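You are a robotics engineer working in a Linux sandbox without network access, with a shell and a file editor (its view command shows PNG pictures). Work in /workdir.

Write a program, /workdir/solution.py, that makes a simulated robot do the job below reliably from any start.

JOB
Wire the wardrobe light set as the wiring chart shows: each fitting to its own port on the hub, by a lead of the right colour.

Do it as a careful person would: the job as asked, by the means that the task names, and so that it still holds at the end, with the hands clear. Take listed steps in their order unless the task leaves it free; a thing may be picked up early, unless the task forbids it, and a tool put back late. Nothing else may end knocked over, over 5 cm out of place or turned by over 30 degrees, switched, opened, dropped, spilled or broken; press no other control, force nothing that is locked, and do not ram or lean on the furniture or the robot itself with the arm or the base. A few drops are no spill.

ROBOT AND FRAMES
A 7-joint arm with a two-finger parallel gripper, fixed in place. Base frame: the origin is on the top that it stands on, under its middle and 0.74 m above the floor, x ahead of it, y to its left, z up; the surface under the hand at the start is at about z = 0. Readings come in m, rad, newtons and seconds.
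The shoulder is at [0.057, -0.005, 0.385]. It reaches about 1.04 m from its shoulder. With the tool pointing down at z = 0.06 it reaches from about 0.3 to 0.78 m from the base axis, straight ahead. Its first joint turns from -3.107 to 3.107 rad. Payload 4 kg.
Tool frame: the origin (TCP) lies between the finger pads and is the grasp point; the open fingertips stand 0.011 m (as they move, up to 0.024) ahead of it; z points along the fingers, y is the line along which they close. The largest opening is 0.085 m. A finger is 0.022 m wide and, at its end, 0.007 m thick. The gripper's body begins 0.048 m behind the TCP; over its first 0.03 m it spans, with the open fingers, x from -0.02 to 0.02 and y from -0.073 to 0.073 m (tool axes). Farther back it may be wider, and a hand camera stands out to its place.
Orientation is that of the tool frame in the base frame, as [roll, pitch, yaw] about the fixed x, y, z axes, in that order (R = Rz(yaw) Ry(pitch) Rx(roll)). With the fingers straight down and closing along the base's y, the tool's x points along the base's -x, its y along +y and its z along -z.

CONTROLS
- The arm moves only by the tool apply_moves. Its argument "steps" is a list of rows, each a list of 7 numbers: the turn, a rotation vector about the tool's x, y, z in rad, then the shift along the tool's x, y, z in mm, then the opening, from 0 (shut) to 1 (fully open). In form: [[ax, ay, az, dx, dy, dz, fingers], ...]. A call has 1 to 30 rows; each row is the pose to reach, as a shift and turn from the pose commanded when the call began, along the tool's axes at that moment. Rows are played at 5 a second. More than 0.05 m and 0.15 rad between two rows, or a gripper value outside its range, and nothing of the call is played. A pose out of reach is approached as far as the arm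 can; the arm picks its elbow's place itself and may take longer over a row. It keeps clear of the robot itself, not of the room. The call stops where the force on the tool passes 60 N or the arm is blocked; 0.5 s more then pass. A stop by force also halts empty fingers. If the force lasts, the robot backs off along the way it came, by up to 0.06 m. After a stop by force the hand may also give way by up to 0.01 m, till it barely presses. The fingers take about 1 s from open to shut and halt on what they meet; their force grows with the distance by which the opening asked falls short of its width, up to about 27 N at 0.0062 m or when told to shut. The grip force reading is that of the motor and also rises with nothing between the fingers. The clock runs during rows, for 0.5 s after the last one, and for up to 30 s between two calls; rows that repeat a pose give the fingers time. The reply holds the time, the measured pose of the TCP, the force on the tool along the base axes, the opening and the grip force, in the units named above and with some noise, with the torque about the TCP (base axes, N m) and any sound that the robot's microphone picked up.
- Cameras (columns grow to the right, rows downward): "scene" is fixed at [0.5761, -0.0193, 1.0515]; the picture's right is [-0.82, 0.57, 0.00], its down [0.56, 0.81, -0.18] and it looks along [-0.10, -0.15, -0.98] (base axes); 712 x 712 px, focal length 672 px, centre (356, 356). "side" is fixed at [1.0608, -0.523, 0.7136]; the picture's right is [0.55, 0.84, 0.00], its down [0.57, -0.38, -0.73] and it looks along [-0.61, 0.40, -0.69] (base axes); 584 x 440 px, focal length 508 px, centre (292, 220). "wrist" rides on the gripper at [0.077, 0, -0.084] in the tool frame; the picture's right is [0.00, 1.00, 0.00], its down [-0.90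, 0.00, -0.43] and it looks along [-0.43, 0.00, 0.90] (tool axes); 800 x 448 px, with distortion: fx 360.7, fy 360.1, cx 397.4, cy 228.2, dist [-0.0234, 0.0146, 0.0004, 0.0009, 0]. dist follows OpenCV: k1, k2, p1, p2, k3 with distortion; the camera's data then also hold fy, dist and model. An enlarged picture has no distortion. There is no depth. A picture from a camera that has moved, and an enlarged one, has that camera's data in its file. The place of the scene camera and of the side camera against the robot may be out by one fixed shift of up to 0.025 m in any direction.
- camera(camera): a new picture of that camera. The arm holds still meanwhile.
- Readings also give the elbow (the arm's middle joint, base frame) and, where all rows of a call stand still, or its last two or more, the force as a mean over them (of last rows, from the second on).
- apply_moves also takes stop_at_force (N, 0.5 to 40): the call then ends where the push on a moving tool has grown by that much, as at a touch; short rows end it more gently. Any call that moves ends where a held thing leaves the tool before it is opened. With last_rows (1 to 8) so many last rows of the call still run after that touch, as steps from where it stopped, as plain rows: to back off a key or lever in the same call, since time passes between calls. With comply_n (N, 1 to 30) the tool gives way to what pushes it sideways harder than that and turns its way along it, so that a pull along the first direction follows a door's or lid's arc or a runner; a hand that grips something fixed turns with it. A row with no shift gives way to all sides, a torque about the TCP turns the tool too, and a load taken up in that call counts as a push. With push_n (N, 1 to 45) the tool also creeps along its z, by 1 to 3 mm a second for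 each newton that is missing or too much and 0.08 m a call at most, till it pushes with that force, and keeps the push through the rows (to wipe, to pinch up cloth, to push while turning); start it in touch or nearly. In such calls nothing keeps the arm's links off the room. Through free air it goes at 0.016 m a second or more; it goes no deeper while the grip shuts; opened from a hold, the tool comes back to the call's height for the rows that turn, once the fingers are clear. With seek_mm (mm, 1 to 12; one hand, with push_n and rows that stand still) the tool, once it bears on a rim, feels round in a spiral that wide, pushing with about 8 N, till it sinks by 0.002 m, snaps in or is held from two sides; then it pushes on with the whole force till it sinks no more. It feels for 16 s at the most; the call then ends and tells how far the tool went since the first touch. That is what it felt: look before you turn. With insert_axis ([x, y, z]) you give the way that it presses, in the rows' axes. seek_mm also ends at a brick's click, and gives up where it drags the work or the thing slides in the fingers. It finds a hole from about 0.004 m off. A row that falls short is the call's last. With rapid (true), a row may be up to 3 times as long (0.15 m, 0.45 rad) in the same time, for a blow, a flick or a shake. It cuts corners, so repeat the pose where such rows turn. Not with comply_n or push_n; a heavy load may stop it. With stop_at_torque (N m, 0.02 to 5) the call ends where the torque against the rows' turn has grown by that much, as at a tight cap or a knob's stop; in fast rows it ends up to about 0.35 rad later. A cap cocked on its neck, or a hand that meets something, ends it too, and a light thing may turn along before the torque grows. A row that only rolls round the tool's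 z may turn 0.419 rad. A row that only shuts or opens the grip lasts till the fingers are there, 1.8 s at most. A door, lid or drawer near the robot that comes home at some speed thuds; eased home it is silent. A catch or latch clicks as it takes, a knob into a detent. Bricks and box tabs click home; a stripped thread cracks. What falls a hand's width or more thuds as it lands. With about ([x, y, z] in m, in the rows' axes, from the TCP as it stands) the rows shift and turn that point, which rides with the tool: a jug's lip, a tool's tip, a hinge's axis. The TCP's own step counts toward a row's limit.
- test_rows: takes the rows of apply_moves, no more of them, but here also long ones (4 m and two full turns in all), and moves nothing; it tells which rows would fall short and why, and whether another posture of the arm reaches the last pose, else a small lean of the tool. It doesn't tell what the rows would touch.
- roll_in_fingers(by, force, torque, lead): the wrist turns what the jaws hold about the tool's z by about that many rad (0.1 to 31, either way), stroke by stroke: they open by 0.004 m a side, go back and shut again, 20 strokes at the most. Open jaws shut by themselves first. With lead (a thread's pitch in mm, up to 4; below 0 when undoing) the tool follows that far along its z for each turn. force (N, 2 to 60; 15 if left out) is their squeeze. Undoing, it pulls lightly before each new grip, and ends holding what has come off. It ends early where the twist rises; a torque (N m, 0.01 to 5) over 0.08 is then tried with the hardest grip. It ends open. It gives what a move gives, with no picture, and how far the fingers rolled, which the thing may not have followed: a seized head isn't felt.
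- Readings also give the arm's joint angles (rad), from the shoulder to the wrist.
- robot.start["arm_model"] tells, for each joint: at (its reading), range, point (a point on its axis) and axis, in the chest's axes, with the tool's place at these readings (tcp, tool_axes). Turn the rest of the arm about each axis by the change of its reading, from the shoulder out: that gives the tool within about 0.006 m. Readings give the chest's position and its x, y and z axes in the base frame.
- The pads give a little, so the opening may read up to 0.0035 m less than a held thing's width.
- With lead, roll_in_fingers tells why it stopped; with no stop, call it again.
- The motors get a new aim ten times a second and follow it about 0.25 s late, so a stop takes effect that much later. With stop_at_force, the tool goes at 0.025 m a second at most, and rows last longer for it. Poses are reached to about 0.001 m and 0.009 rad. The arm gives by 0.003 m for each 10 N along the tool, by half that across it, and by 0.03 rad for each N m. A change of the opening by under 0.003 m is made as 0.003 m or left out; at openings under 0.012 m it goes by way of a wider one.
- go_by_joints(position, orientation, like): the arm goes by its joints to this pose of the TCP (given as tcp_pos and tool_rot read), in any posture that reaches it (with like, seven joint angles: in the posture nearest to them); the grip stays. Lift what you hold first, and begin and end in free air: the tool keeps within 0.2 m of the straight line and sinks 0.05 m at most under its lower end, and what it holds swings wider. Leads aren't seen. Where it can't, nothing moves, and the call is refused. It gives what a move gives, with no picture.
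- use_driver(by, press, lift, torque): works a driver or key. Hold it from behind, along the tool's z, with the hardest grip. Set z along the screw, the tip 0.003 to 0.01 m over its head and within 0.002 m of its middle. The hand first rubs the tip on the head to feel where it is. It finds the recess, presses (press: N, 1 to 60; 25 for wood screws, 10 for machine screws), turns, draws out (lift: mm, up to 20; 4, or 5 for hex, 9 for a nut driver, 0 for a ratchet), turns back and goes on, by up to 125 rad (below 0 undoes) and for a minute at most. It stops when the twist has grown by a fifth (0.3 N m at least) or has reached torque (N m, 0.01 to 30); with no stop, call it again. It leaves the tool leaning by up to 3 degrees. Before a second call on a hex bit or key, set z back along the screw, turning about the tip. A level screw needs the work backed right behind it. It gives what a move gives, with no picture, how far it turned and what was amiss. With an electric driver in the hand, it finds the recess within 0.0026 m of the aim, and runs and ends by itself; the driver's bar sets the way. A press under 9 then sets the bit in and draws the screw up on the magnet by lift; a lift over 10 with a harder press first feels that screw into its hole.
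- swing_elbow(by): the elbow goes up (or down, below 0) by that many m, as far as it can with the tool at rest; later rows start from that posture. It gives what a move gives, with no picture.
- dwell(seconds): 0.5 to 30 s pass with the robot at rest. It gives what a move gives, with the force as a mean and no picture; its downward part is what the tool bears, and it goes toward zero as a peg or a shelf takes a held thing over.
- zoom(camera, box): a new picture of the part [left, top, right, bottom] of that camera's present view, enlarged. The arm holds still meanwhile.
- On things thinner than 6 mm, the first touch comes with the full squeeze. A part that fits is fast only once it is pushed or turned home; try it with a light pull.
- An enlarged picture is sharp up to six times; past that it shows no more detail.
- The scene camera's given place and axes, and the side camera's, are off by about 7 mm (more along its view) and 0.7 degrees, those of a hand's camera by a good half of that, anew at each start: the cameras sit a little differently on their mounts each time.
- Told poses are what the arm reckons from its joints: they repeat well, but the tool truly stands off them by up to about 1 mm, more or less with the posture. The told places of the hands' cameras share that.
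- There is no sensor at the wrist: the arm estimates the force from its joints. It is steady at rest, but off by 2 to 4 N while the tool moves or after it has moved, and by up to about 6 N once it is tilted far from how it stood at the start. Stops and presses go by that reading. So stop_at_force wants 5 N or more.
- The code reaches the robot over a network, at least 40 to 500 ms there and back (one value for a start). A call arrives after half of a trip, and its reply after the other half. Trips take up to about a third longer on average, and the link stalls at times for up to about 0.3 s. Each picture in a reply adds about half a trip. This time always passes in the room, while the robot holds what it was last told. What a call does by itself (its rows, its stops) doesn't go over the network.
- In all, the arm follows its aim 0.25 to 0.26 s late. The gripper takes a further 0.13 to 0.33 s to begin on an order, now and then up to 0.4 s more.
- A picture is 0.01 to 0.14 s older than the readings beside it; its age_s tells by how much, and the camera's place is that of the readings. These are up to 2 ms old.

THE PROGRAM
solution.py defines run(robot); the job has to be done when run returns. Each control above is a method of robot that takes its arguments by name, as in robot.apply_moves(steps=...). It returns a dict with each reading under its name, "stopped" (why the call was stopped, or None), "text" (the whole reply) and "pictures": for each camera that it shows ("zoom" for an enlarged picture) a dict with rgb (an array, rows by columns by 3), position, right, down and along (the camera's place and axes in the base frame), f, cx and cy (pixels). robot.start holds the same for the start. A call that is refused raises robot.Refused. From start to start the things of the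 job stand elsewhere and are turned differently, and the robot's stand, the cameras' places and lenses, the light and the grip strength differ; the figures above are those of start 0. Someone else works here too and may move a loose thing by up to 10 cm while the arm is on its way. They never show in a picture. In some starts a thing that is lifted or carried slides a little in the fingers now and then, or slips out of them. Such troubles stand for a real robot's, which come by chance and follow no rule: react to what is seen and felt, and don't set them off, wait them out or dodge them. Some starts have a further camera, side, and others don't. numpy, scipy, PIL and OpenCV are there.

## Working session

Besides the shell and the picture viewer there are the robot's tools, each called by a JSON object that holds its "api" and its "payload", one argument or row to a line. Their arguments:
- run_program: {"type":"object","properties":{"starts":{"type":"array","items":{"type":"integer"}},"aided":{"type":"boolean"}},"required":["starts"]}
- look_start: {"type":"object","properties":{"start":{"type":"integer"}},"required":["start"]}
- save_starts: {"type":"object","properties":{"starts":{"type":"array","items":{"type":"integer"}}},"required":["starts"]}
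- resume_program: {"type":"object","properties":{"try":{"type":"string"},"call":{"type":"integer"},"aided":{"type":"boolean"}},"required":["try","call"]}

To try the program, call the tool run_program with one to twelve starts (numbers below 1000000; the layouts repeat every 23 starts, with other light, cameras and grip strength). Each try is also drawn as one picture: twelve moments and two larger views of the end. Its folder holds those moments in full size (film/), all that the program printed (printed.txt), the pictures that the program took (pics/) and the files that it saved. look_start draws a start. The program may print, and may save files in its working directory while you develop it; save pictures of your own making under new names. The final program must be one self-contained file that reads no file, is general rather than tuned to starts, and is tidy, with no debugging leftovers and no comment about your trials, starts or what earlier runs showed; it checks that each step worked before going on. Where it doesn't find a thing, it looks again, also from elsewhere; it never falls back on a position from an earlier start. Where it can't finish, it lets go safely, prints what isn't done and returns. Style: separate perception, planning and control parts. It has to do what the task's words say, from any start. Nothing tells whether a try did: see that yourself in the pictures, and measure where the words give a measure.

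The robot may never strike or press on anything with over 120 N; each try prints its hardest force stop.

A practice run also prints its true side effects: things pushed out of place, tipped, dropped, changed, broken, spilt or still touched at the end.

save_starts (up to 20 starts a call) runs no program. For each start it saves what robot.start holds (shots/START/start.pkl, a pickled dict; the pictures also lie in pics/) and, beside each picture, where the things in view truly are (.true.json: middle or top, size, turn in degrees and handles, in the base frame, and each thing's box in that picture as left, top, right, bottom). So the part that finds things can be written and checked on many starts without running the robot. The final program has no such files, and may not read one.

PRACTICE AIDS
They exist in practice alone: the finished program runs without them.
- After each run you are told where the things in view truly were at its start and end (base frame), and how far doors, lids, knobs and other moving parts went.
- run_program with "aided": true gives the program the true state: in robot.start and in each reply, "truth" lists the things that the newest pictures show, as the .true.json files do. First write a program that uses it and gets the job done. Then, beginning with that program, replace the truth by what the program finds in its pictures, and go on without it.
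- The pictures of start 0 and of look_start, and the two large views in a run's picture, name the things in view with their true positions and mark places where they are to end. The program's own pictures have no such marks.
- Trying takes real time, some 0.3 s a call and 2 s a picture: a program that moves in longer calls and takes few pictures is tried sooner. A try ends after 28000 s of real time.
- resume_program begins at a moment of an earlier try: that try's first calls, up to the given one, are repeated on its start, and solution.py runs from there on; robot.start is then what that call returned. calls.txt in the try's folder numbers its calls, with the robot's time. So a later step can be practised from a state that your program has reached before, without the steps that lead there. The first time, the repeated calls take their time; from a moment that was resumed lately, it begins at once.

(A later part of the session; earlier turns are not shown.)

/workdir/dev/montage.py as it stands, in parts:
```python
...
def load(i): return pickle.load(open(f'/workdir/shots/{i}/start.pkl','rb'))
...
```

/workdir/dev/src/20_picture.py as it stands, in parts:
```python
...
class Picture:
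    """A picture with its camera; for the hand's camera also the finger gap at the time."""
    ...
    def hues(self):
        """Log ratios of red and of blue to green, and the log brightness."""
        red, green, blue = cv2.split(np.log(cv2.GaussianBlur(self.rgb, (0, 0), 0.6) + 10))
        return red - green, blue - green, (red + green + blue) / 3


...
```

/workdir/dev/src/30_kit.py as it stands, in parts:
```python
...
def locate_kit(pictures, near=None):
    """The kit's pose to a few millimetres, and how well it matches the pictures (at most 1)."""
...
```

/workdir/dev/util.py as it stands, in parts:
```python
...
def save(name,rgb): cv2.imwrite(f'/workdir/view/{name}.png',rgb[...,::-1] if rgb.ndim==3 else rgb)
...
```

```bash
cd /workdir/dev; cat src/80_skills.py src/90_job.py
```

```text
# ----------------------------------------------------------------------------
# Control: looking round
# ----------------------------------------------------------------------------

class Scout:
    """Carries the hand's camera about to find the kit, to read the chart and to survey the table."""

    SHARP = 0.4

    def __init__(self, arm, eye):
        self.arm, self.eye = arm, eye
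        self.kit = self.chart = self.views = None

    def know(self, kit, chart):
        self.kit, self.chart = kit, chart
        self.arm.paths.room = Room(kit, chart)
        self.views = Viewpoints(self.arm.paths, kit, self.eye.mount, self.eye.lens)

    def go_to_view(self, places, normal, merit, unlike=(), least=0.0):
        plans = self.views.plans(places, normal, merit, unlike)
        return self.arm.approach([plan for plan in plans if plan.choice > least]) is not None

    def overview(self):
        return Picture(self.arm.call("camera", camera="scene")["pictures"]["scene"])

    def overviews(self):
        """Pictures in which the kit may show: first the fixed camera's, then the hand's from high up."""
        yield self.overview()
        for angle in (0.0, -0.8, 0.8, -1.5, 1.4):
            place = at_height(self.arm.paths.chain.shoulder + 0.42 * heading(angle), Paths.HIGH)
            if self.arm.approach([Plan([Pose(place, hand_rot(heading(angle + spin)))]) for spin in (-1, 1)]):
                yield self.overview()
                yield self.eye.whole()

    def find_kit(self):
        for picture in self.overviews():
            kit, score = locate_kit([picture])
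            if score > 0.45 and self.measure_kit(kit):
                return
        raise Setback("the kit was not found")

    def measure_kit(self, kit):
        """Look at the ports from several sides to learn exactly where the kit is and how the camera sits."""
        self.know(kit, None)
        sightings, poses = [], []
        while len(sightings) < 5 and len(poses) < 3 + 2 * len(sightings):
            enough = 0.6 if sightings else 0.25
            if not self.go_to_view(kit.outer(PORTS), -kit.rot[:, 1], lambda sharp: np.minimum(sharp, enough).sum(1), poses):
                return False
            poses.append(self.arm.pose)
            picture = self.eye.whole()
            guess = kit if sightings else locate_kit([picture], kit)[0]
            ports, pixels = port_sightings(picture, guess, 12 * MM)
            if len(ports) >= 6:
                found, error, misfit = calibrate(sightings + [(picture, ports, pixels)], guess)
                if misfit < 0.4:
                    kit, self.eye.error = found, error
                    sightings.append((picture, ports, pixels))
        self.know(kit, None)
        return len(sightings) == 5

    def read_wiring(self):
        """Find the chart and read its wires, from one side after another until they are certain."""
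        def merit(sharp):
            return np.minimum(sharp, 0.6).mean(1) * (sharp > 0.15).mean(1) ** 6

        drawing = at_height(lattice(np.linspace(-0.2, 0.2, 9), [0.11, 0.18, 0.25]).reshape(-1, 2), 0)
        poses = []
        for _ in range(8):
            chart = self.chart or chart_frame(self.kit)
            self.go_to_view(chart.outer(drawing), chart.rot[:, 2], merit, poses)
            poses.append(self.arm.pose)
            for take_picture in (self.eye.whole, self.overview):
                picture = take_picture()
                chart, score = locate_chart(picture, self.kit)
                wires = read_chart(picture, chart)
                if wires or score > 0.6:
                    self.know(self.kit, self.chart if self.chart and picture.gap is None else chart)
                if wires:
                    return wires
        raise Setback("the chart could not be read")

    def table_places(self, margin=0.0):
        """Places where nothing stands, on the part of the table where leads usually lie or within a margin of it."""
        spans = (np.arange(low - margin, high + margin, 0.04) for low, high in WORK_AREA.T[:2])
        places = self.kit.outer(at_height(lattice(*spans).reshape(-1, 2), 0))
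        return places[self.arm.paths.room.distance(places + 0.02 * UP) > 0.01]

    def survey(self, table, places, unlike=()):
        """Add views to the map until it shows the places sharply, as far as they can be seen; returns the poses."""
        def gain(sharp):
            shown = table.sample(places, table.quality) * Eye.HALF
            return np.maximum(np.minimum(sharp, self.SHARP) - shown, 0).mean(1) / self.SHARP

        poses = []
        while len(poses) < 6 and self.go_to_view(places, UP, gain, list(unlike) + poses, 0.02 * bool(table.cameras)):
            poses.append(self.arm.pose)
            for picture in self.eye.halves():
                table.add(picture, self.arm.paths.room.screens)
        if not table.cameras:
            raise Setback("the table could not be seen")
        return poses

    def doubtful_ports(self, plugged):
        """Look down on the plugged ports; returns those whose plugs were not seen to be home."""
        doubtful, poses, inward = set(plugged), [], self.kit.rot[:, 1]
        mouths = self.kit.outer(PORTS)
        seats = mouths - SEATED * inward
        while doubtful and len(poses) < 4 and self.go_to_view(seats[list(doubtful)], UP, lambda sharp: np.minimum(sharp, 1).sum(1), poses):
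            poses.append(self.arm.pose)
            for port in [port for port in doubtful if self.eye.looks_down_on(seats[port])]:
                plug = measure_plugged(self.eye.close_up(seats[port], 0.03), self.kit, mouths[port], plugged[port], ["body"])
                if plug and seat_gap(plug, mouths[port]) < HOME:
                    doubtful.remove(port)
        return doubtful


# ----------------------------------------------------------------------------
# Control: handling leads
# ----------------------------------------------------------------------------

class Fitter:
    """Takes leads up, puts their plugs into ports and presses them home."""

    SAG = 0.6 * MM

    def __init__(self, arm, eye, carries):
        self.arm, self.eye, self.carries = arm, eye, carries
        self.kit, self.inward = carries.kit, carries.inward
        self.held, self.plugged, self.home = None, {}, set()

    def measure(self, hold, second_view):
        """From the first close view of a hold: the hold as that view and the second show it."""
        pictures = [self.eye.close_up(hold.piece.centre, 0.045)]
        self.arm.move(self.arm.paths.sweep(self.arm.pose, second_view))
        pictures.append(self.eye.close_up(hold.piece.centre, 0.045))
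        found = measure_piece(pictures, hold.piece)
        if found is None:
            raise Setback("the lead is not where it was seen")
        piece, beside = found
        if piece.is_plug and any(norm(piece.at(PIN_TIP) - self.carries.mouth(port)) < 0.018 for port in self.plugged):
            raise Setback("that plug is in its port already")
        return replace(hold, piece=piece, clutter=beside)

    def take(self, piece, taking):
        """Follow a plan to just over a piece, go down and shut the fingers on it."""
        arm, hover, grasp = self.arm, taking.path[-1], taking.choice
        arm.opening = PLUG_GAP if piece.is_plug else CORD_GAP
        arm.move(taking.path)
        arm.settle(hover)
        arm.follow(line(hover, grasp, 0.005), stop_at_force=10)
        if (grasp.pos - arm.pose.pos) @ grasp.rot[:, 2] > (2.2 if piece.is_plug else 3) * MM:
            raise Setback("the fingers met something on the way down")
        arm.set_gap(0.0)
        if not 2 * piece.radius - 2.5 * MM < arm.gap < 2 * piece.radius + MM:
            raise Setback(f"the fingers shut to {arm.gap / MM:.1f} mm")
        held = in_tool(piece, arm.pose)
        self.held = replace(held, centre=held.centre * [1, 0, 1] + [0, 0, self.SAG], axis=unit(held.axis * [1, 0, 1]))
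        if norm(self.kit.outer(PORTS) - piece.at(PIN_TIP)).min() < 0.012:
            arm.move(line(arm.pose, arm.pose.shifted(-0.014 * self.inward), 0.004))

    def carry(self, plans, tethered):
        """Follow the best of the plans, feeling for a snag as long as the lead does not hang free."""
        arm, start, plan = self.arm, self.arm.pose, self.arm.choose(plans)
        heights = np.array([pose.pos[2] for pose in plan.path])
        wary = len(heights) - 1 if tethered else np.argmax(heights > heights.max() - 0.01) + 1
        if arm.follow(plan.path[:wary], stop_at_force=12):
            arm.move(arm.paths.sweep(arm.pose, backed_off(start, 0.012)))
            self.release()
            raise Setback("the lead did not come along")
        arm.move(plan.path[wary:])
        return plan

    def release(self):
        """Open the fingers a little and draw them off along their length."""
        self.arm.set_gap(PLUG_GAP)
        self.held = None
        self.arm.follow(line(self.arm.pose, backed_off(self.arm.pose, 0.03), 0.015))

    def line_up(self, port, roll):
        """Before a port: measure the held plug and the hole, and bring them into line; returns the hole's place."""
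        for _ in range(4):
            picture = self.eye.close_up(self.arm.pose.outer(self.held.at(0.006)), 0.034)
            held = measure_held_plug(picture, self.arm.pose, self.held)
            if held is None:
                raise Setback("the plug has shifted in the fingers")
            self.held, mouth = held, self.carries.mouth(port)
            hole = find_port(picture, self.kit, port, 3.5 * MM)
            if hole is not None:
                ray = unit(hole - picture.camera.pos)
                mouth = hole + ((mouth - hole) @ ray) * ray
            seat = self.carries.seat(mouth, held, roll)
            before = seat.shifted(-Carries.STAND_OFF * self.inward)
            if self.arm.paths.best(self.arm.joints, [Plan(line(self.arm.pose, seat.shifted(-CATCH * self.inward)))]) is None:
                raise Setback("the plug sits too badly in the fingers")
            if norm(before.pos - self.arm.pose.pos) < 4 * MM:
                return mouth
            self.arm.settle(before)
        raise Setback("the plug could not be lined up")

    def loaded(self, pose, mouth, force):
        """The aim at which the tool, held up at a pose, pushes into a port with a force."""
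        shift, swing = self.arm.paths.chain.give(self.arm.joints, force * self.inward, np.cross(mouth - pose.pos, force * self.inward))
        return Pose(pose.pos + shift, turn(swing) @ pose.rot)

    def wiggle(self, pose, mouth, radius, forces):
        """Push toward a pose while circling twice, so that the pin slips off the hole's rim."""
        shares = np.linspace(0, 1, 17)[1:]
        circle = heading(4 * np.pi * shares)[:, [0, 2, 1]] @ self.kit.rot.T
        offsets = radius * np.minimum(1, 4 * np.minimum(shares, 1 - shares))[:, None] * circle
        aims = [self.loaded(pose.shifted(offset), mouth, force) for offset, force in zip(offsets, np.linspace(*forces, 16))]
        return self.arm.follow(line(self.arm.aim, aims[0], 0.003) + aims[1:], pressing=True)

    def plug_in_port(self, mouth, colour, parts):
        return measure_plugged(self.eye.close_up(mouth - SEATED * self.inward, 0.03), self.kit, mouth, colour, parts)

    def straightened(self, plug, mouth):
        """The tool's pose, turned about a port's mouth so that the plug that it holds there points straight in."""
        swing = turn(np.cross(plug.axis, self.inward))
        pose = Pose(mouth + swing @ (self.arm.pose.pos - mouth), swing @ self.arm.pose.rot)
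        return pose if self.arm.paths.best(self.arm.joints, [Plan(line(self.arm.pose, pose))]) else replace(pose, rot=self.arm.pose.rot)

    def press(self, start, mouth, forces, travel):
        """Push straight in, ever harder, till the plug snaps home or the fingers have gone too far."""
        arm, trim, gone = self.arm, np.zeros(3), 0.0
        for force in forces:
            if "snap" in arm.heard or gone > travel:
                break
            if arm.follow(line(arm.aim, self.loaded(start.shifted(gone * self.inward + trim), mouth, force), 0.002), pressing=True):
                break
            gone = (arm.pose.pos - start.pos) @ self.inward
            trim += 0.8 * (start.pos + gone * self.inward - arm.pose.pos)
        arm.follow(line(arm.aim, arm.pose, 0.008))

    def learn_from_touch(self, mouth):
        """With the pin against the face beside a hole: correct how far from the camera the held plug sits."""
        tip = self.held.at(PIN_TIP)
        ray = unit(tip - self.eye.mount.pos)
        short = (mouth - self.arm.pose.outer(tip)) @ self.inward + 0.8 * MM
        self.held = replace(self.held, centre=self.held.centre + np.clip(short / (self.arm.pose.rot @ ray @ self.inward), -MM, 3 * MM) * ray)

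    def insert(self, port, roll):
        """Put the held plug into a port, press it home and let go."""
        arm, colour = self.arm, self.held.colour
        arm.heard.discard("snap")
        for radius in MM * np.array([1.3, 1.8, 2.2, 2.8]):
            mouth = self.line_up(port, roll)
            caught = self.carries.seat(mouth, self.held, roll).shifted(-CATCH * self.inward)
            arm.settle(caught.shifted(-7.5 * MM * self.inward))
            if not self.wiggle(caught, mouth, radius, (1, 8)):
                plug, short = self.plug_in_port(mouth, colour, []), (caught.pos - arm.pose.pos) @ self.inward
                entered = (seat_gap(plug, mouth) - CATCH if plug else short) < 2.4 * MM and short < 4.5 * MM
                if entered or "snap" in arm.heard:
                    self.plugged[port] = colour
                    self.press(self.straightened(plug, mouth) if plug else arm.pose, mouth, (12, 16, 20, 24, 28), 7 * MM)
                    self.release()
                    return self.secure(port, mouth, roll)
                self.learn_from_touch(mouth)
            arm.move(line(arm.aim, caught.shifted((CATCH - Carries.STAND_OFF) * self.inward), 0.005))
        raise Setback("the pin did not go into the port")

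    def press_by_tail(self, plug, mouth, roll):
        """Take a plug that stands out of its seat by the tail and push on its shoulder, where the fingers cannot slide."""
        arm, plans = self.arm, []
        arm.heard.discard("snap")
        for lean in Carries.PLUG_PITCHES:
            rot = hand_rot(plug.axis, lean, roll)
            against = Pose(plug.at(-BODY_HALF - FINGER_HALF / np.cos(lean)) - (FINGERTIP - 7 * MM) * rot[:, 2], rot)
            behind = against.shifted(-2 * MM * plug.axis)
            plans.append(Plan(line(arm.pose, backed_off(behind, 0.02)), [behind, against], 3 * abs(lean)))
        plan = arm.carry_out(plans)
        arm.settle(plan.path[-1])
        if arm.follow(line(plan.path[-1], plan.onward[0], 0.005), stop_at_force=10):
            raise Setback("the fingers met something beside the plug")
        arm.set_gap(0.0)
        if not self.wiggle(self.straightened(plug, mouth).shifted(2 * MM * self.inward), mouth, 0.8 * MM, (2, 12)):
            self.press(arm.pose, mouth, (16, 20, 24, 28, 32, 36), CATCH + 6 * MM)
        self.release()

    def secure(self, port, mouth, roll):
        """With the hand over a port: press its plug unless it is flush and has snapped or been pressed hard."""
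        for presses_left, allowed_gap in ((3, -np.inf), (2, HOME), (1, NEARLY_HOME), (0, NEARLY_HOME)):
            if "snap" in self.arm.heard:
                self.home.add(port)
            picture = self.eye.close_up(mouth - SEATED * self.inward, 0.03)
            plug = measure_plugged(picture, self.kit, mouth, self.plugged[port], ["body"])
            if plug is None:
                if find_port(picture, self.kit, port, 3.5 * MM) is not None:
                    self.home.discard(port)
                    del self.plugged[port]
            elif seat_gap(plug, mouth) < (NEARLY_HOME if port in self.home else allowed_gap):
                self.home.add(port)
            else:
                self.home.discard(port)
            if plug is None or port in self.home or not presses_left:
                break
            self.press_by_tail(plug, mouth, roll)
        self.arm.heard.discard("snap")
        if port not in self.home:
            raise Setback(f"the plug is not home in {PORT_NAMES[port]}")

# ----------------------------------------------------------------------------
# The job
# ----------------------------------------------------------------------------

class Job:
    """Wires one plug after another, looking at the table afresh before each."""

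    def __init__(self, arm, eye, scout, wires):
        self.arm, self.scout, self.kit, self.wires = arm, scout, scout.kit, wires
        self.carries = Carries(arm.paths, self.kit, wires)
        self.fitter = Fitter(arm, eye, self.carries)
        self.tries, self.failures, self.fruitless_views = Counter(), [], []
        self.doubtful, self.inspected = set(), False
        self.scene = self.earlier = self.hold = self.anchor = self.expected = None

    def open_ports(self, wire):
        return [port for port in (wire.hub, wire.fitting) if port not in self.fitter.plugged]

    def unfinished(self):
        return [wire for wire in self.wires if not {wire.hub, wire.fitting} <= self.fitter.home]

    def due_steps(self):
        """The steps that are due, the most urgent first, each with the number of tries that it may take."""
        if "pop" in self.arm.heard:
            yield 6, (self.inspect,)
        for port in sorted(self.fitter.plugged.keys() - (self.fitter.home - self.doubtful)):
            yield 3, (self.revisit, port)
        for wire in self.wires:
            if len(self.open_ports(wire)) == 1:
                yield 14, (self.finish, wire)
        # The cords of the fittings behind the hub arch over its ports, so those come last.
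        for behind_hub in (False, True):
            wires = tuple(wire for wire in self.wires if len(self.open_ports(wire)) == 2
                          and behind_hub == (abs(PORTS[wire.fitting, 0]) < HUB_BOX[1, 0]))
            if wires:
                yield 14, (self.begin, wires)
        if not self.inspected:
            yield 8, (self.inspect,)

    def work(self):
        while step := next((step for limit, step in self.due_steps() if self.tries[step] < limit), None):
            self.tries[step] += 1
            self.hold = None
            self.arm.paths.room = Room(self.kit, self.scout.chart, self.fitter.plugged)
            try:
                step[0](*step[1:])
            except Setback as setback:
                print(f"Setback: {setback}.")
                self.recover()

    def begin(self, wires):
        """Plug a lead into the hub for one of the wires, or else move a lead that hinders this."""
        self.anchor, burying = None, max(12 - 1.5 * self.tries[self.begin, wires], 1)
        areas = [self.scout.table_places(), self.scout.table_places(0.13)]
        options = self.search(areas, COLOURS, lambda holds: holds.first_ends(wires, burying))
        self.earlier = self.scene
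        self.advance(options)

    def finish(self, wire):
        """Plug in the free end of a wire's lead, or else lay that end where its plug can be taken."""
        self.anchor = wire.hub if wire.hub in self.fitter.plugged else wire.fitting
        mouth, places = self.carries.mouth(self.anchor), self.scout.table_places(0.13)
        areas = [places[norm(places - mouth) < LEAD_LENGTH + 0.04]]
        if self.expected is not None:
            areas.insert(0, places[norm(places[:, None] - np.linspace(mouth, self.expected, 9)).min(1) < 0.09])
        self.advance(self.search(areas, [wire.colour], lambda holds: holds.free_end(wire, self.anchor, self.earlier, self.expected)))

    def search(self, areas, colours, options_in):
        """Survey one area after another until a plug to take shows for certain; returns the options then.

        Views that all proved fruitless are not taken again in the next search.
        """
        table, unlike, poses = TableMap(self.kit), self.fruitless_views, []
        self.fruitless_views = []
        for places in areas:
            poses += self.scout.survey(table, places, unlike)
            self.scene = Scene(table, colours, self.fitter.plugged)
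            options = options_in(Holds(self.scene, self.wires))
            if any(hold.piece.is_plug and cost < Holds.DOUBTFUL for cost, _, hold in options):
                break
        else:
            self.fruitless_views = unlike + poses
        return options

    def failures_near(self, hold):
        return sum(norm(place - hold.piece.centre) < 0.015 for place in self.failures)

    def reluctance(self, option):
        """The cost of an option: clear plugs near the hub come first, cords and holds that have failed last."""
        cost, _, hold = option
        by_cord = 0 if hold.piece.is_plug else 3 + 0.2 * self.carries.awkwardness(hold.piece.centre)
        return cost + 40 * hold.clutter + norm(hold.piece.centre - self.kit.pos) + 2 * self.failures_near(hold) + by_cord

    def carries_for(self, wire, hold):
        """The function that plans where a lead goes once it is held so."""
        room, (port, *later) = self.scene.room_without(hold.cord), self.open_ports(wire)
        if not hold.piece.is_plug:
            return partial(self.carries.parkings, ahead=hold.ahead, scene=self.scene, room=room, anchor=self.anchor)
        if later:
            return partial(self.carries.loose_carries, port=port, landings=self.carries.landings(room, port, later[0]))
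        return partial(self.carries.tethered_carries, port=port, anchor=self.anchor)

    def advance(self, options):
        """Take the best hold within reach; plug a plug in, lay a cord down elsewhere."""
        self.inspected = False
        wire, carries = self.fetch_best(options)
        self.expected = None
        carry = self.fitter.carry(carries(self.arm.pose, self.fitter.held), self.anchor is not None)
        if self.fitter.held.is_plug:
            roll, self.expected = carry.choice
            self.fitter.insert(self.open_ports(wire)[0], roll)
        else:
            self.expected = carry.choice
            self.fitter.release()

    def fetch_best(self, options):
        """Take the first hold that can be carried, by an easy grasp if possible; returns its wire and its carries."""
        for grasp_count in (4, 12):
            beyond_reach = []
            for _, wire, hold in sorted(options, key=self.reluctance):
                if hold.piece.is_plug or all(norm(hold.piece.centre - place) > 0.02 for place in beyond_reach):
                    carries = self.carries_for(wire, hold)
                    if self.fetch(hold, carries, grasp_count):
                        return wire, carries
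                    beyond_reach.append(hold.piece.centre)
        raise Setback("no lead that is needed can be reached")

    def fetch(self, hold, carries, grasp_count):
        """Look closely at a hold and take it; False where the arm could not carry it from there."""
        seen = hold
        for _ in range(3):
            viewing = self.arm.approach(self.carries.viewings(seen.piece, carries, grasp_count))
            if viewing is None:
                break
            self.hold = hold
            seen = self.fitter.measure(seen, viewing.choice)
            if seen.clutter > hold.clutter + 0.035 and not self.failures_near(hold):
                raise Setback("something lies where the fingers would go")
            taking = self.arm.paths.best(self.arm.joints, self.carries.takings(self.arm.pose, seen.piece, carries))
            if taking:
                self.fitter.take(seen.piece, taking)
                return True
        return False

    def inspect(self):
        self.doubtful, self.inspected = self.scout.doubtful_ports(self.fitter.plugged), True
        if "pop" in self.arm.heard:
            self.arm.heard.remove("pop")
            self.fitter.home -= self.doubtful

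    def revisit(self, port):
        """Look closely at a plug that may not be home, and press it if need be."""
        self.doubtful.discard(port)
        self.arm.paths.room = Room(self.kit, self.scout.chart, self.fitter.plugged.keys() - {port})
        plan = self.arm.approach(self.carries.revisits(port))
        if plan is None:
            raise Setback(f"{PORT_NAMES[port]} cannot be reached")
        self.fitter.secure(port, self.carries.mouth(port), plan.choice)

    def recover(self):
        """Lay down what is still held, open the fingers and lift the hand clear."""
        if self.hold:
            self.failures.append(self.hold.piece.centre)
        for step in (self.lay_down, self.fitter.release, partial(self.arm.rise, 0.22)):
            try:
                step()
            except Setback as setback:
                print(f"Setback while letting go: {setback}.")

    def lay_down(self):
        arm, held = self.arm, self.fitter.held
        if held and arm.gap > MM:
            parkings = self.carries.parkings(arm.pose, held, self.hold.ahead, self.scene, self.scene.room_without(self.hold.cord), self.anchor)
            lowerings = [replace(plan, cost=plan.cost + 30) for plan in self.carries.lowerings(arm.pose, self.anchor)]
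            self.expected = arm.carry_out(parkings + lowerings).choice


def run(robot):
    arm = Arm(robot)
    eye = Eye(arm, robot.start)
    scout = Scout(arm, eye)
    try:
        arm.rise(Paths.HIGH)
        arm.set_gap(PLUG_GAP)
        scout.find_kit()
        job = Job(arm, eye, scout, scout.read_wiring())
    except Setback as setback:
        print(f"Not done: nothing is wired, as {setback}.")
        return
    try:
        job.work()
    finally:
        job.recover()
        print("\n".join(f"Not done: {wire}." for wire in job.unfinished()) or "Done: every fitting is wired to its port.")
```

```bash
cd /workdir/dev; cat lib.py; cat t_kit.py; cat rec.py tail.py | head -120; ls ../runs | tail -30; ls ../shots/1000 ../shots/1000/pics
```

```text
import glob
exec(''.join(open(f).read() for f in sorted(glob.glob('/workdir/dev/src/*.py'))))
from util import *; from montage import load,mont
import time
np.set_printoptions(precision=3,suppress=True,linewidth=170)
class Run:
    def __init__(s,name):
        s.name=name; s.L=loadrec(name); s.D=loaddump(name); c=[k for n,i,k in s.D if n=='calib'][-1]; s.kit=Pose(*c['kit']); s.error=c['error']
    def of(s,name): return [(i,k) for n,i,k in s.D if n==name]
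    def state(s,i):
        while 'tcp_pos' not in s.L[i][2]: i-=1
        return s.L[i][2]
    def pose(s,i):
        r=s.state(i); return Pose(np.array(r['tcp_pos']),Rotation.from_euler('xyz',r['tool_rot']).as_matrix())
    def pic(s,i): return Picture(withrgb(dict(list(s.L[i][2]['pictures'].values())[0])),s.state(i)['finger_gap']).remount(s.error)
    def lastpics(s,i,n): return [s.pic(j) for j in [j for j in range(1,i+1) if s.L[j][2]['pictures']][-n:]]
def outlined(p,centre,axis,parts,im=None,col=(255,255,0)):
    im=np.uint8(p.rgb).copy() if im is None else im
    for u,v in p.project(plug_outline(centre,axis,p.camera.pos,parts)[0]): cv2.circle(im,(int(round(u)),int(round(v))),1,col,-1)
    return im

def rig(R):
    paths=Paths(Chain(R.L[0][2])); ch=R.of('chart')[-1][1]['chart']; paths.room=Room(R.kit,Pose(*ch)); return paths,Carries(paths,R.kit,WIRES)
def why(paths,joints,path):
    j=np.array([joints]); lo=np.full(4,9.)
    for row,p in enumerate(path):
        m=j
        for s in (.5,1,1):
            c,e=paths.chain.step(m,p.pos[None],p.rot[None]); m=m+s*c
        b,f=paths.room.clearances(p.pos[None],p.rot[None]); a=paths.room.arm_clearance(paths.chain.forward(m)[2])
        v=dict(err=0.02-e[0],jump=.6-np.abs(m-j).max(),margin=paths.chain.margin(m)[0]-.02,body=b[0],arm=a[0],fing=f[0],wrist=abs(m[0,5])-.05)
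        j=m; bad=[k for k in v if v[k]<0]; lo=np.minimum(lo,[v['margin'],min(v['body'],v['arm']),v['fing'],v['wrist']])
        if bad: return f'row {row}/{len(path)} {bad} q={np.round(m[0],2)} pos={p.pos}'
    return f'ok {lo}'
WIRES=[Wire(h,6+i,c) for i,(h,c) in enumerate(zip((1,3,0,5,2,4),('blue','white','red','white','blue','white')))]

def scene_at(R,i,colours=None):
    k=dict(R.of('scene'))[i]; paths,C=rig(R); paths.room=Room(R.kit,Pose(*R.of('chart')[-1][1]['chart']),k['ports']); table=TableMap(R.kit)
    for p in R.lastpics(i,k['n']): table.add(p,paths.room.screens)
    return paths,C,Scene(table,colours or k['colour'],k['ports']),np.array(R.state(i)['joint angles'])
def drawn(s):
    table=s.table
    im = np.uint8(np.clip(table.layers @ np.array([[255, 40, 40], [60, 90, 255], [255, 255, 255], [20, 70, 30]]) + 35 * (table.quality > 0)[..., None], 0, 255) * (0.5 + 0.5 * s.top[..., None]))
    for i, c in enumerate(s.loose + list(s.seated.values())):
        cv2.polylines(im, [np.int32(table.cells(c.points)) + (2 if i % 2 else -2)], False, (255, 255, 0) if c.far_plug else (255, 0, 255), 1)
        a, b = np.int32(table.cells(c.plug.at(np.array([0, .04])))); cv2.arrowedLine(im, tuple(map(int, a)), tuple(map(int, b)), (0, 255, 255) if i<len(s.loose) else (255,160,0), 2)
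    return im[::-1]
from lib import *
K={}
for i in range(28):
    s=load(i);t=time.time();p=Picture(s['pictures']['scene']);k,sc=locate_kit([p]);t=time.time()-t;K[i]=(k.pos,k.rot)
    o=''
    for c in ('scene','wrist'):
        q=Picture(s['pictures'][c]);r,b,l=q.hues();m=(r<-.1)&(b<.1)&(l>4);o+=f' {c} {np.median(r[m]):.2f} {np.median(b[m]):.2f} {np.exp(np.median(l[m])):.0f}'
    print(i,k.pos[:2],'%.0f %.2f %.1fs'%(np.degrees(np.arctan2(k.rot[1,1],k.rot[0,1])),sc,t),o)
pickle.dump(K,open('kits.pkl','wb'))


class _Rec:
    def __init__(s, robot):
        import pickle
        s._r = robot; s.start = robot.start; s.Refused = robot.Refused; s._f = open('rec.pkl', 'wb'); s._n = 0; s.calls = 0
        s._dump('start', {}, robot.start)

    def _dump(s, name, k, r):
        import pickle
        r = dict(r); r['pictures'] = {c: {a: b for a, b in p.items() if a != 'rgb'} for c, p in r.get('pictures', {}).items()}
        pickle.dump((name, k, r), s._f); s._f.flush()

    def __getattr__(s, name):
        def f(**k):
            r = getattr(s._r, name)(**k); s.calls += 1; s._dump(name, k, r); return r
        return f


# ---- dev only ----
def _instrument(robot):
    import sys, time, pickle, traceback
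    log = open('log.txt', 'w', buffering=1); t0 = time.time(); G = globals(); np.set_printoptions(precision=4, suppress=True, linewidth=200)
    dump = open('dump.pkl', 'wb')
    def say(*a): print(f'[{robot.calls} {time.time()-t0:.0f}s]', *a, file=log)
    def keep(name, **k): pickle.dump((name, robot.calls, k), dump); dump.flush()
    def P(p): return None if p is None else (p.colour, p.centre, p.axis, p.is_plug)
    def wrap(owner, name, after):
        f = owner[name] if isinstance(owner, dict) else getattr(owner, name)
        def g(*a, **k):
            try: r = f(*a, **k)
            except Setback as e: say(name, 'SETBACK', e); raise
            try: after(r, *a, **k)
            except Exception: say(traceback.format_exc())
            return r
        owner.__setitem__(name, g) if isinstance(owner, dict) else setattr(owner, name, g)
    def scene(r, s, table, colour, ports):
        ports = dict(ports)
        im = np.uint8(np.clip(table.layers @ np.array([[255, 40, 40], [60, 90, 255], [255, 255, 255], [20, 70, 30]]) + 35 * (table.quality > 0)[..., None], 0, 255) * (0.5 + 0.5 * s.top[..., None]))
        for i, c in enumerate(s.loose + list(s.seated.values())):
            cv2.polylines(im, [np.int32(table.cells(c.points)) + (2 if i % 2 else -2)], False, (255, 255, 0) if c.far_plug else (255, 0, 255), 1)
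            a, b = np.int32(table.cells(c.plug.at(np.array([0, .04])))); cv2.arrowedLine(im, tuple(map(int, a)), tuple(map(int, b)), (0, 255, 255), 2)
        cv2.imwrite(f'map_{robot.calls:04d}.jpg', im[::-1, :, ::-1])
        keep('scene', colour=colour, ports=ports, n=len(table.cameras))
        say('scene', len(table.cameras) // 2, *['%s%d,%d:%d%s%s' % (c.plug.colour[0], *np.int32(1000 * table.kit.inner(c.plug.centre)[:2]), len(c.points) * 4, '' if c.far_plug else '?', 'x%.1f' % s.crossings(c) if s.crossings(c) > .3 else '') for c in s.loose])
    wrap(Scene, '__init__', scene)
    wrap(G, 'calibrate', lambda r, s, k: (say('calib', len(s), len(s[-1][1]), r[0].pos, r[1] * 1000, '%.2f' % r[2]), keep('calib', kit=(r[0].pos, r[0].rot), error=r[1])))
    wrap(G, 'locate_kit', lambda r, *a: say('kit', r[0].pos, '%.2f' % r[1]))
    wrap(G, 'locate_chart', lambda r, p, k: (say('chart', k.inner(r[0].pos), '%.2f' % r[1]), keep('chart', chart=(r[0].pos, r[0].rot))))
    wrap(G, 'read_chart', lambda r, *a: say('read', r and ' '.join(f'{w.hub}{w.colour[0]}' for w in r)))
    wrap(G, 'measure_piece', lambda r, p, e: (keep('piece', expected=P(e), got=r and P(r[0])), say('piece', e.colour, e.is_plug, r and ('%s moved %s axis %s clutter %.2f' % (r[0].centre, np.round((r[0].centre - e.centre) * 1000, 1), r[0].axis, r[1])))))
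    wrap(G, 'measure_held_plug', lambda r, p, t, h: (keep('held', tool=(t.pos, t.rot), held=P(h), got=P(r)), say('held', np.round(h.centre * 1000, 1), '%.3f' % pitch_of(h), '->', r and '%s %.3f' % (np.round(r.centre * 1000, 1), pitch_of(r)))))
    wrap(G, 'measure_plugged', lambda r, p, k, m, c, parts: (keep('gap', mouth=m, colour=c, parts=parts), say('gap', parts, r and '%.1f %s' % (seat_gap(r, m) * 1000, np.round(r.axis @ k.rot, 3)[::2]))))
    wrap(Fitter, 'line_up', lambda r, s, port, roll: say('line_up', PORT_NAMES[port], 'roll %.2f' % roll, 'hole', np.round((s.kit.inner(r) - PORTS[port]) * 1000, 1)))
    wrap(Fitter, 'take', lambda r, s, *a: say('took', 'pitch %.2f' % pitch_of(s.held), 'gap', s.arm.gap, np.round(s.held.centre * 1000, 1), 'z', s.arm.pose.pos[2], s.arm.force, 'cost %.1f' % a[1].cost))
    wrap(Fitter, 'learn_from_touch', lambda r, s, *a: say('touch', np.round(s.held.centre * 1000, 1)))
    wrap(Fitter, 'press_by_tail', lambda r, s, *a: say('TAIL'))
    wrap(Arm, 'call', lambda r, s, *a, **k: [say('HEARD', h) for h in re.findall('heard: (.*)', r['text']) if h.strip() != 'snap'] + [say('STOP', r['stopped'][:90], s.force) for _ in [0] if r.get('stopped')])
    wrap(Fitter, 'wiggle', lambda r, s, pose, *a: say('wiggle', r, np.round((s.arm.pose.pos - pose.pos) @ s.kit.rot * 1000, 1), 'F', np.round(s.arm.force @ s.kit.rot, 1)))
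    press = Fitter.press
    def pressed(s, *a, **k):
        p0 = s.arm.pose; f = Arm.follow; out = []
        def follow(arm, *b, **c):
            r = f(arm, *b, **c); out.append('%s F%s s%d%s' % (np.round((arm.pose.pos - p0.pos) @ s.kit.rot * 1000, 1).tolist(), np.int32(np.round(arm.force @ s.kit.rot)).tolist(), 'snap' in arm.heard, ' ' + r if r else '')); return r
        Arm.follow = follow
        try: return press(s, *a, **k)
        finally: Arm.follow = f; say('press', s.arm.gap, ' | '.join(out))
    Fitter.press = pressed
    wrap(Arm, 'change_posture', lambda r, s, p, q: say('posture', r, np.round(q, 2)))
    for name in ('begin', 'finish', 'inspect', 'revisit'): wrap(Job, name, lambda r, s, *a, name=name: say('DID', name, sorted(s.fitter.home), s.doubtful or ''))
    wrap(Job, 'fetch', lambda r, s, h, c, n: r or say('unreachable', h.piece.colour, h.piece.is_plug, np.int32(1000 * s.kit.inner(h.piece.centre)), c.keywords.get('port')))
    recover = Job.recover
    def limited(s):
        recover(s); s.n = getattr(s, 'n', 0) + 1
        if s.n >= 10: s.due_steps = lambda: []
    Job.recover = limited
    return say


_run = run


def run(robot):
    import traceback
    robot = _Rec(robot); say = _instrument(robot)
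    try: _run(robot)
    except Exception: say(traceback.format_exc()); print(traceback.format_exc()[-900:])
    say('END')
012_start1
012_start3
013_start0
014_start1
014_start3
014_start5
015_start10
015_start11
015_start14
015_start15
015_start16
015_start17
015_start2
015_start4
015_start6
015_start7
015_start8
015_start9
016_start12
016_start13
016_start18
016_start19
016_start20
016_start21
016_start22
016_start23
016_start25
016_start29
016_start33
016_start38
../shots/1000:
pics
start.pkl

../shots/1000/pics:
000_scene.json
000_scene.png
000_scene.true.json
000_side.json
000_side.png
000_side.true.json
000_wrist.json
000_wrist.png
000_wrist.true.json
```

```bash
cd /workdir/dev; cat > t_kit2.py <<'E'
from lib import *
for i in range(1000,1040):
    s=load(i);t=time.time();p=Picture(s['pictures']['scene']);k,sc=locate_kit([p]);t=time.time()-t
    o=''
    for c in ('scene','wrist'):
        q=Picture(s['pictures'][c]);r,b,l=q.hues();m=(r<-.04)&(r+b<-.09)&(l>3.9);o+=f' {c} {m.mean():.2f} {np.median(r[m]):.2f} {np.median(b[m]):.2f} {np.exp(np.median(l[m])):.0f}'
    print(i,i%23,k.pos[:2],'%.0f %.2f %.1fs'%(np.degrees(np.arctan2(k.rot[1,1],k.rot[0,1])),sc,t),o)
E
python t_kit2.py 2>&1 | grep -v Warn
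```

```text
  return _methods._mean(a, axis=axis, dtype=dtype,
  ret = ret.dtype.type(ret / rcount)
1000 11 [0.33  0.414] -1 0.98 0.8s  scene 0.41 -0.17 -0.11 120 wrist 0.70 -0.14 -0.10 175
1001 12 [0.444 0.1  ] 134 0.96 0.8s  scene 0.54 -0.14 -0.11 138 wrist 0.49 -0.14 -0.11 149
1002 13 [0.484 0.23 ] -92 0.99 0.9s  scene 0.51 -0.15 -0.10 170 wrist 0.39 -0.16 -0.01 134
1003 14 [0.466 0.124] 133 0.97 0.8s  scene 0.44 -0.14 -0.10 132 wrist 0.50 -0.15 -0.11 148
1004 15 [0.334 0.064] -1 0.97 0.7s  scene 0.48 -0.13 -0.10 147 wrist 0.17 -0.15 -0.13 107
1005 16 [ 0.3  -0.04] -1 0.95 1.1s  scene 0.38 -0.14 -0.09 133 wrist 0.17 -0.13 -0.07 154
1006 17 [0.318 0.424] -2 0.82 0.4s  scene 0.22 -0.15 -0.05 145 wrist 0.66 -0.13 -0.11 130
1007 18 [ 0.444 -0.354] -92 0.94 0.9s  scene 0.53 -0.13 -0.10 141 wrist 0.56 -0.12 -0.08 153
1008 19 [0.308 0.424] -2 0.95 0.7s  scene 0.37 -0.17 -0.06 133 wrist 0.63 -0.15 -0.06 159
1009 20 [0.456 0.14 ] 135 0.65 0.7s  scene 0.37 -0.24 -0.03 134 wrist 0.62 -0.15 -0.07 159
1010 21 [0.474 0.12 ] 134 1.00 0.8s  scene 0.53 -0.15 -0.09 142 wrist 0.46 -0.14 -0.13 146
1011 22 [0.322 0.438] -1 0.96 1.2s  scene 0.54 -0.14 -0.08 129 wrist 0.61 -0.16 -0.09 161
1012 0 [ 0.43  -0.336] -91 0.94 0.9s  scene 0.44 -0.14 -0.10 127 wrist 0.54 -0.15 -0.05 163
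1013 1 [0.47  0.204] 134 0.97 1.1s  scene 0.53 -0.18 -0.07 147 wrist 0.45 -0.15 -0.11 134
1014 2 [0.486 0.22 ] -92 0.98 0.8s  scene 0.50 -0.12 -0.11 145 wrist 0.28 -0.15 -0.08 156
1015 3 [ 0.256 -0.106] -46 0.99 1.0s  scene 0.42 -0.13 -0.12 134 wrist 0.24 -0.14 -0.12 157
1016 4 [ 0.338 -0.12 ] -43 0.92 0.7s  scene 0.41 -0.13 -0.08 136 wrist 0.56 -0.15 -0.06 166
1017 5 [0.324 0.452] 2 0.85 0.3s  scene 0.22 -0.14 -0.05 165 wrist 0.54 -0.11 -0.05 162
1018 6 [ 0.534 -0.17 ] -138 0.99 0.7s  scene 0.53 -0.14 -0.11 128 wrist 0.25 -0.14 -0.10 150
1019 7 [0.326 0.42 ] -1 0.97 0.8s  scene 0.55 -0.17 -0.10 120 wrist 0.58 -0.14 -0.11 160
1020 8 [ 0.312 -0.11 ] -43 0.70 0.8s  scene 0.27 -0.13 -0.09 157 wrist 0.23 -0.09 -0.12 144
1021 9 [0.32 0.43] 2 0.91 0.8s  scene 0.44 -0.15 -0.09 127 wrist 0.69 -0.13 -0.11 180
1022 10 [ 0.452 -0.176] -135 0.96 0.7s  scene 0.44 -0.11 -0.13 126 wrist 0.61 -0.12 -0.14 150
1023 11 [0.304 0.468] -2 0.95 0.6s  scene 0.50 -0.14 -0.08 154 wrist 0.70 -0.17 -0.05 161
1024 12 [0.436 0.142] 134 0.97 0.9s  scene 0.49 -0.11 -0.13 150 wrist 0.50 -0.13 -0.15 152
1025 13 [0.512 0.25 ] -89 0.85 0.8s  scene 0.43 -0.12 -0.08 166 wrist 0.26 -0.16 -0.05 146
1026 14 [0.456 0.13 ] 134 0.98 0.8s  scene 0.40 -0.14 -0.10 129 wrist 0.60 -0.17 -0.10 159
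1027 15 [0.32  0.114] -1 0.69 1.1s  scene 0.44 -0.11 -0.14 128 wrist 0.27 -0.15 -0.12 142
1028 16 [0.312 0.   ] 1 0.90 1.0s  scene 0.41 -0.13 -0.12 113 wrist 0.20 -0.16 -0.11 130
1029 17 [0.308 0.442] 1 0.93 0.7s  scene 0.46 -0.15 -0.09 165 wrist 0.30 -0.14 -0.10 130
1030 18 [ 0.468 -0.3  ] -89 0.90 0.8s  scene 0.42 -0.08 -0.14 137 wrist 0.45 -0.18 -0.05 147
1031 19 [0.288 0.424] -2 0.99 0.7s  scene 0.50 -0.11 -0.13 130 wrist 0.72 -0.14 -0.09 153
1032 20 [0.434 0.106] 134 0.72 1.1s  scene 0.46 -0.12 -0.13 113 wrist 0.59 -0.14 -0.10 139
1033 21 [0.472 0.118] 134 0.99 0.7s  scene 0.41 -0.15 -0.09 119 wrist 0.50 -0.15 -0.10 157
1034 22 [0.33  0.444] -1 0.98 0.8s  scene 0.47 -0.14 -0.09 161 wrist 0.69 -0.13 -0.11 132
1035 0 [ 0.458 -0.3  ] -88 0.94 0.8s  scene 0.45 -0.14 -0.10 139 wrist 0.48 -0.12 -0.09 156
1036 1 [0.468 0.202] 134 0.83 0.7s  scene 0.55 -0.22 -0.06 147 wrist 0.58 -0.13 -0.11 167
1037 2 [0.1   0.458] -149 0.10 0.3s  scene 0.00 nan nan nan wrist 0.37 -0.16 -0.07 149
1038 3 [ 0.25  -0.096] -47 0.94 0.7s  scene 0.49 -0.13 -0.09 135 wrist 0.21 -0.12 -0.09 148
1039 4 [ 0.314 -0.114] -47 0.97 0.8s  scene 0.46 -0.14 -0.11 138 wrist 0.37 -0.08 -0.13 166
```

```bash
cd /workdir/dev; cat > t_m.py <<'E'
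from lib import *
ims=[]
for i in (1037,1009,1020,1027):
    s=load(i); ims.append(cv2.resize(np.uint8(s['pictures']['scene']['rgb']),(500,500)))
w=[cv2.resize(np.uint8(load(i)['pictures']['wrist']['rgb']),(500,280)) for i in (1037,1039,1020,1030)]
save('m',np.vstack([np.hstack(ims),np.hstack(w)]))
E
python t_m.py
```

```text
(no output)
```

View /workdir/view/m.png

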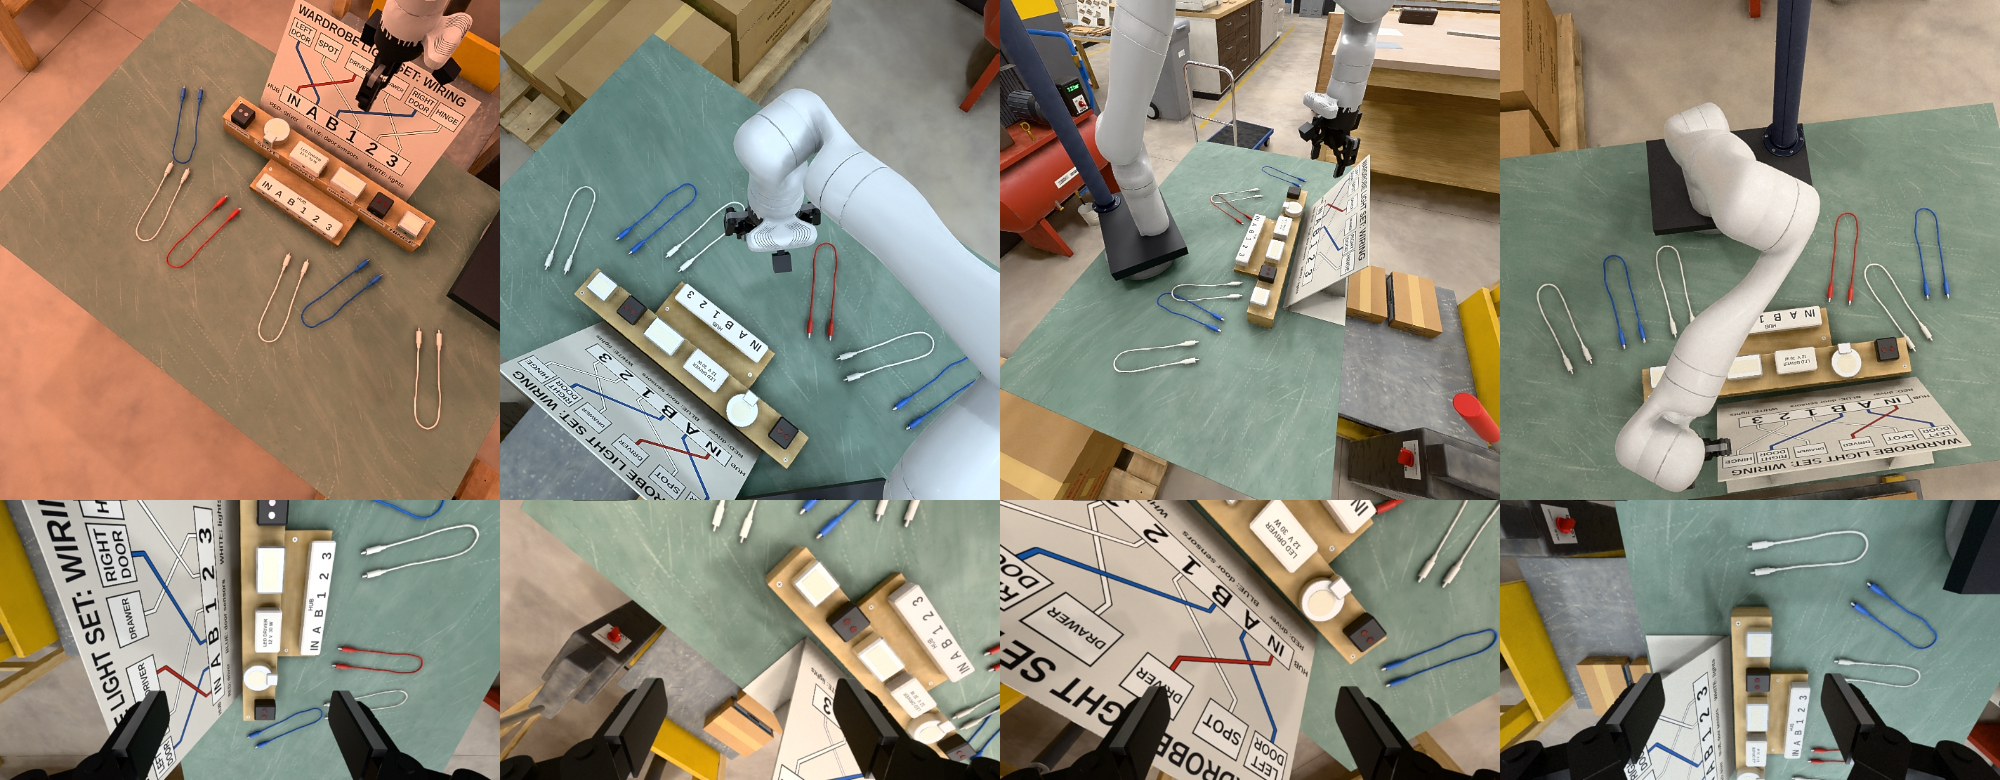

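{"api": "save_starts", "payload": {
  "starts": [1040,1041,1042,1043,1044,1045,1046,1047,1048,1049,1050,1051,1052,1053,1054,1055,1056,1057,1058,1059]
}}

```text
shots/1040: start.pkl, pics/000_scene.true.json, pics/000_wrist.true.json, pics/000_side.true.json
shots/1041: start.pkl, pics/000_scene.true.json, pics/000_wrist.true.json, pics/000_side.true.json
shots/1042: start.pkl, pics/000_scene.true.json, pics/000_wrist.true.json, pics/000_side.true.json
shots/1043: start.pkl, pics/000_scene.true.json, pics/000_wrist.true.json, pics/000_side.true.json
shots/1044: start.pkl, pics/000_scene.true.json, pics/000_wrist.true.json, pics/000_side.true.json
shots/1045: start.pkl, pics/000_scene.true.json, pics/000_wrist.true.json, pics/000_side.true.json
shots/1046: start.pkl, pics/000_scene.true.json, pics/000_wrist.true.json, pics/000_side.true.json
shots/1047: start.pkl, pics/000_scene.true.json, pics/000_wrist.true.json, pics/000_side.true.json
shots/1048: start.pkl, pics/000_scene.true.json, pics/000_wrist.true.json, pics/000_side.true.json
shots/1049: start.pkl, pics/000_scene.true.json, pics/000_wrist.true.json, pics/000_side.true.json
shots/1050: start.pkl, pics/000_scene.true.json, pics/000_wrist.true.json, pics/000_side.true.json
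shots/1051: start.pkl, pics/000_scene.true.json, pics/000_wrist.true.json, pics/000_side.true.json
shots/1052: start.pkl, pics/000_scene.true.json, pics/000_wrist.true.json, pics/000_side.true.json
shots/1053: start.pkl, pics/000_scene.true.json, pics/000_wrist.true.json, pics/000_side.true.json
shots/1054: start.pkl, pics/000_scene.true.json, pics/000_wrist.true.json, pics/000_side.true.json
shots/1055: start.pkl, pics/000_scene.true.json, pics/000_wrist.true.json, pics/000_side.true.json
shots/1056: start.pkl, pics/000_scene.true.json, pics/000_wrist.true.json, pics/000_side.true.json
shots/1057: start.pkl, pics/000_scene.true.json, pics/000_wrist.true.json, pics/000_side.true.json
shots/1058: start.pkl, pics/000_scene.true.json, pics/000_wrist.true.json, pics/000_side.true.json
shots/1059: start.pkl, pics/000_scene.true.json, pics/000_wrist.true.json, pics/000_side.true.json
```

```bash
cd /workdir/dev; cat > t_cast.py <<'E'
from lib import *
import os,sys
rows={}
for i in sorted(int(x) for x in os.listdir('/workdir/shots')):
    s=load(i)
    for c in s['pictures']:
        q=Picture(s['pictures'][c]);r,b,l=q.hues();m=(r<-.04)&(r+b<-.09)&(l>3.9)
        v=(m.mean(),np.median(r[m]) if m.any() else 9,np.median(b[m]) if m.any() else 9,np.exp(np.median(l[m])) if m.any() else 0)
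        rows.setdefault(c,[]).append((i,)+v)
for c,v in rows.items():
    v=np.array(v); print(c,len(v))
    d=np.hypot(v[:,2]+.145,v[:,3]+.095)+(v[:,1]<.1)
    for k in np.argsort(-d)[:7]: print('   ',v[k])
    print('  bright',v[np.argsort(v[:,4])[[0,1,2,-3,-2,-1]]][:,[0,4]].round().tolist())
E
python t_cast.py 2>&1 | grep -v Warn
```

```text
scene 88
    [1037.    0.    9.    9.    0.]
    [1009.       0.373   -0.244   -0.031  133.863]
    [1036.       0.548   -0.216   -0.059  147.429]
    [1030.       0.418   -0.083   -0.14   137.066]
    [1052.       0.403   -0.21    -0.058  138.958]
    [1044.       0.502   -0.209   -0.065  155.75 ]
    [ 20.      0.514  -0.091  -0.137 137.025]
  bright [[1037.0, 0.0], [1032.0, 113.0], [1028.0, 113.0], [1029.0, 165.0], [1025.0, 166.0], [1002.0, 170.0]]
wrist 88
    [1042.       0.639   -0.076   -0.194  145.019]
    [ 14.      0.642  -0.236  -0.038 153.888]
    [1002.       0.39    -0.161   -0.011  134.212]
    [1039.       0.373   -0.084   -0.125  165.509]
    [1020.       0.235   -0.086   -0.125  144.409]
    [1059.       0.221   -0.094   -0.134  141.872]
    [ 24.      0.161  -0.192  -0.056 156.862]
  bright [[1004.0, 107.0], [5.0, 123.0], [1.0, 123.0], [1021.0, 180.0], [1057.0, 181.0], [1046.0, 216.0]]
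side 88
    [ 26.      0.452  -0.264  -0.026 162.946]
    [1052.       0.161   -0.051   -0.17   154.072]
    [1051.       0.299   -0.057   -0.143  153.067]
    [1004.       0.398   -0.163    0.     135.082]
    [1037.       0.437   -0.209   -0.038  147.485]
    [1024.       0.387   -0.075   -0.142  168.914]
    [1049.       0.42    -0.203   -0.065  131.461]
  bright [[1045.0, 115.0], [8.0, 128.0], [6.0, 128.0], [1042.0, 176.0], [15.0, 177.0], [1020.0, 199.0]]
```

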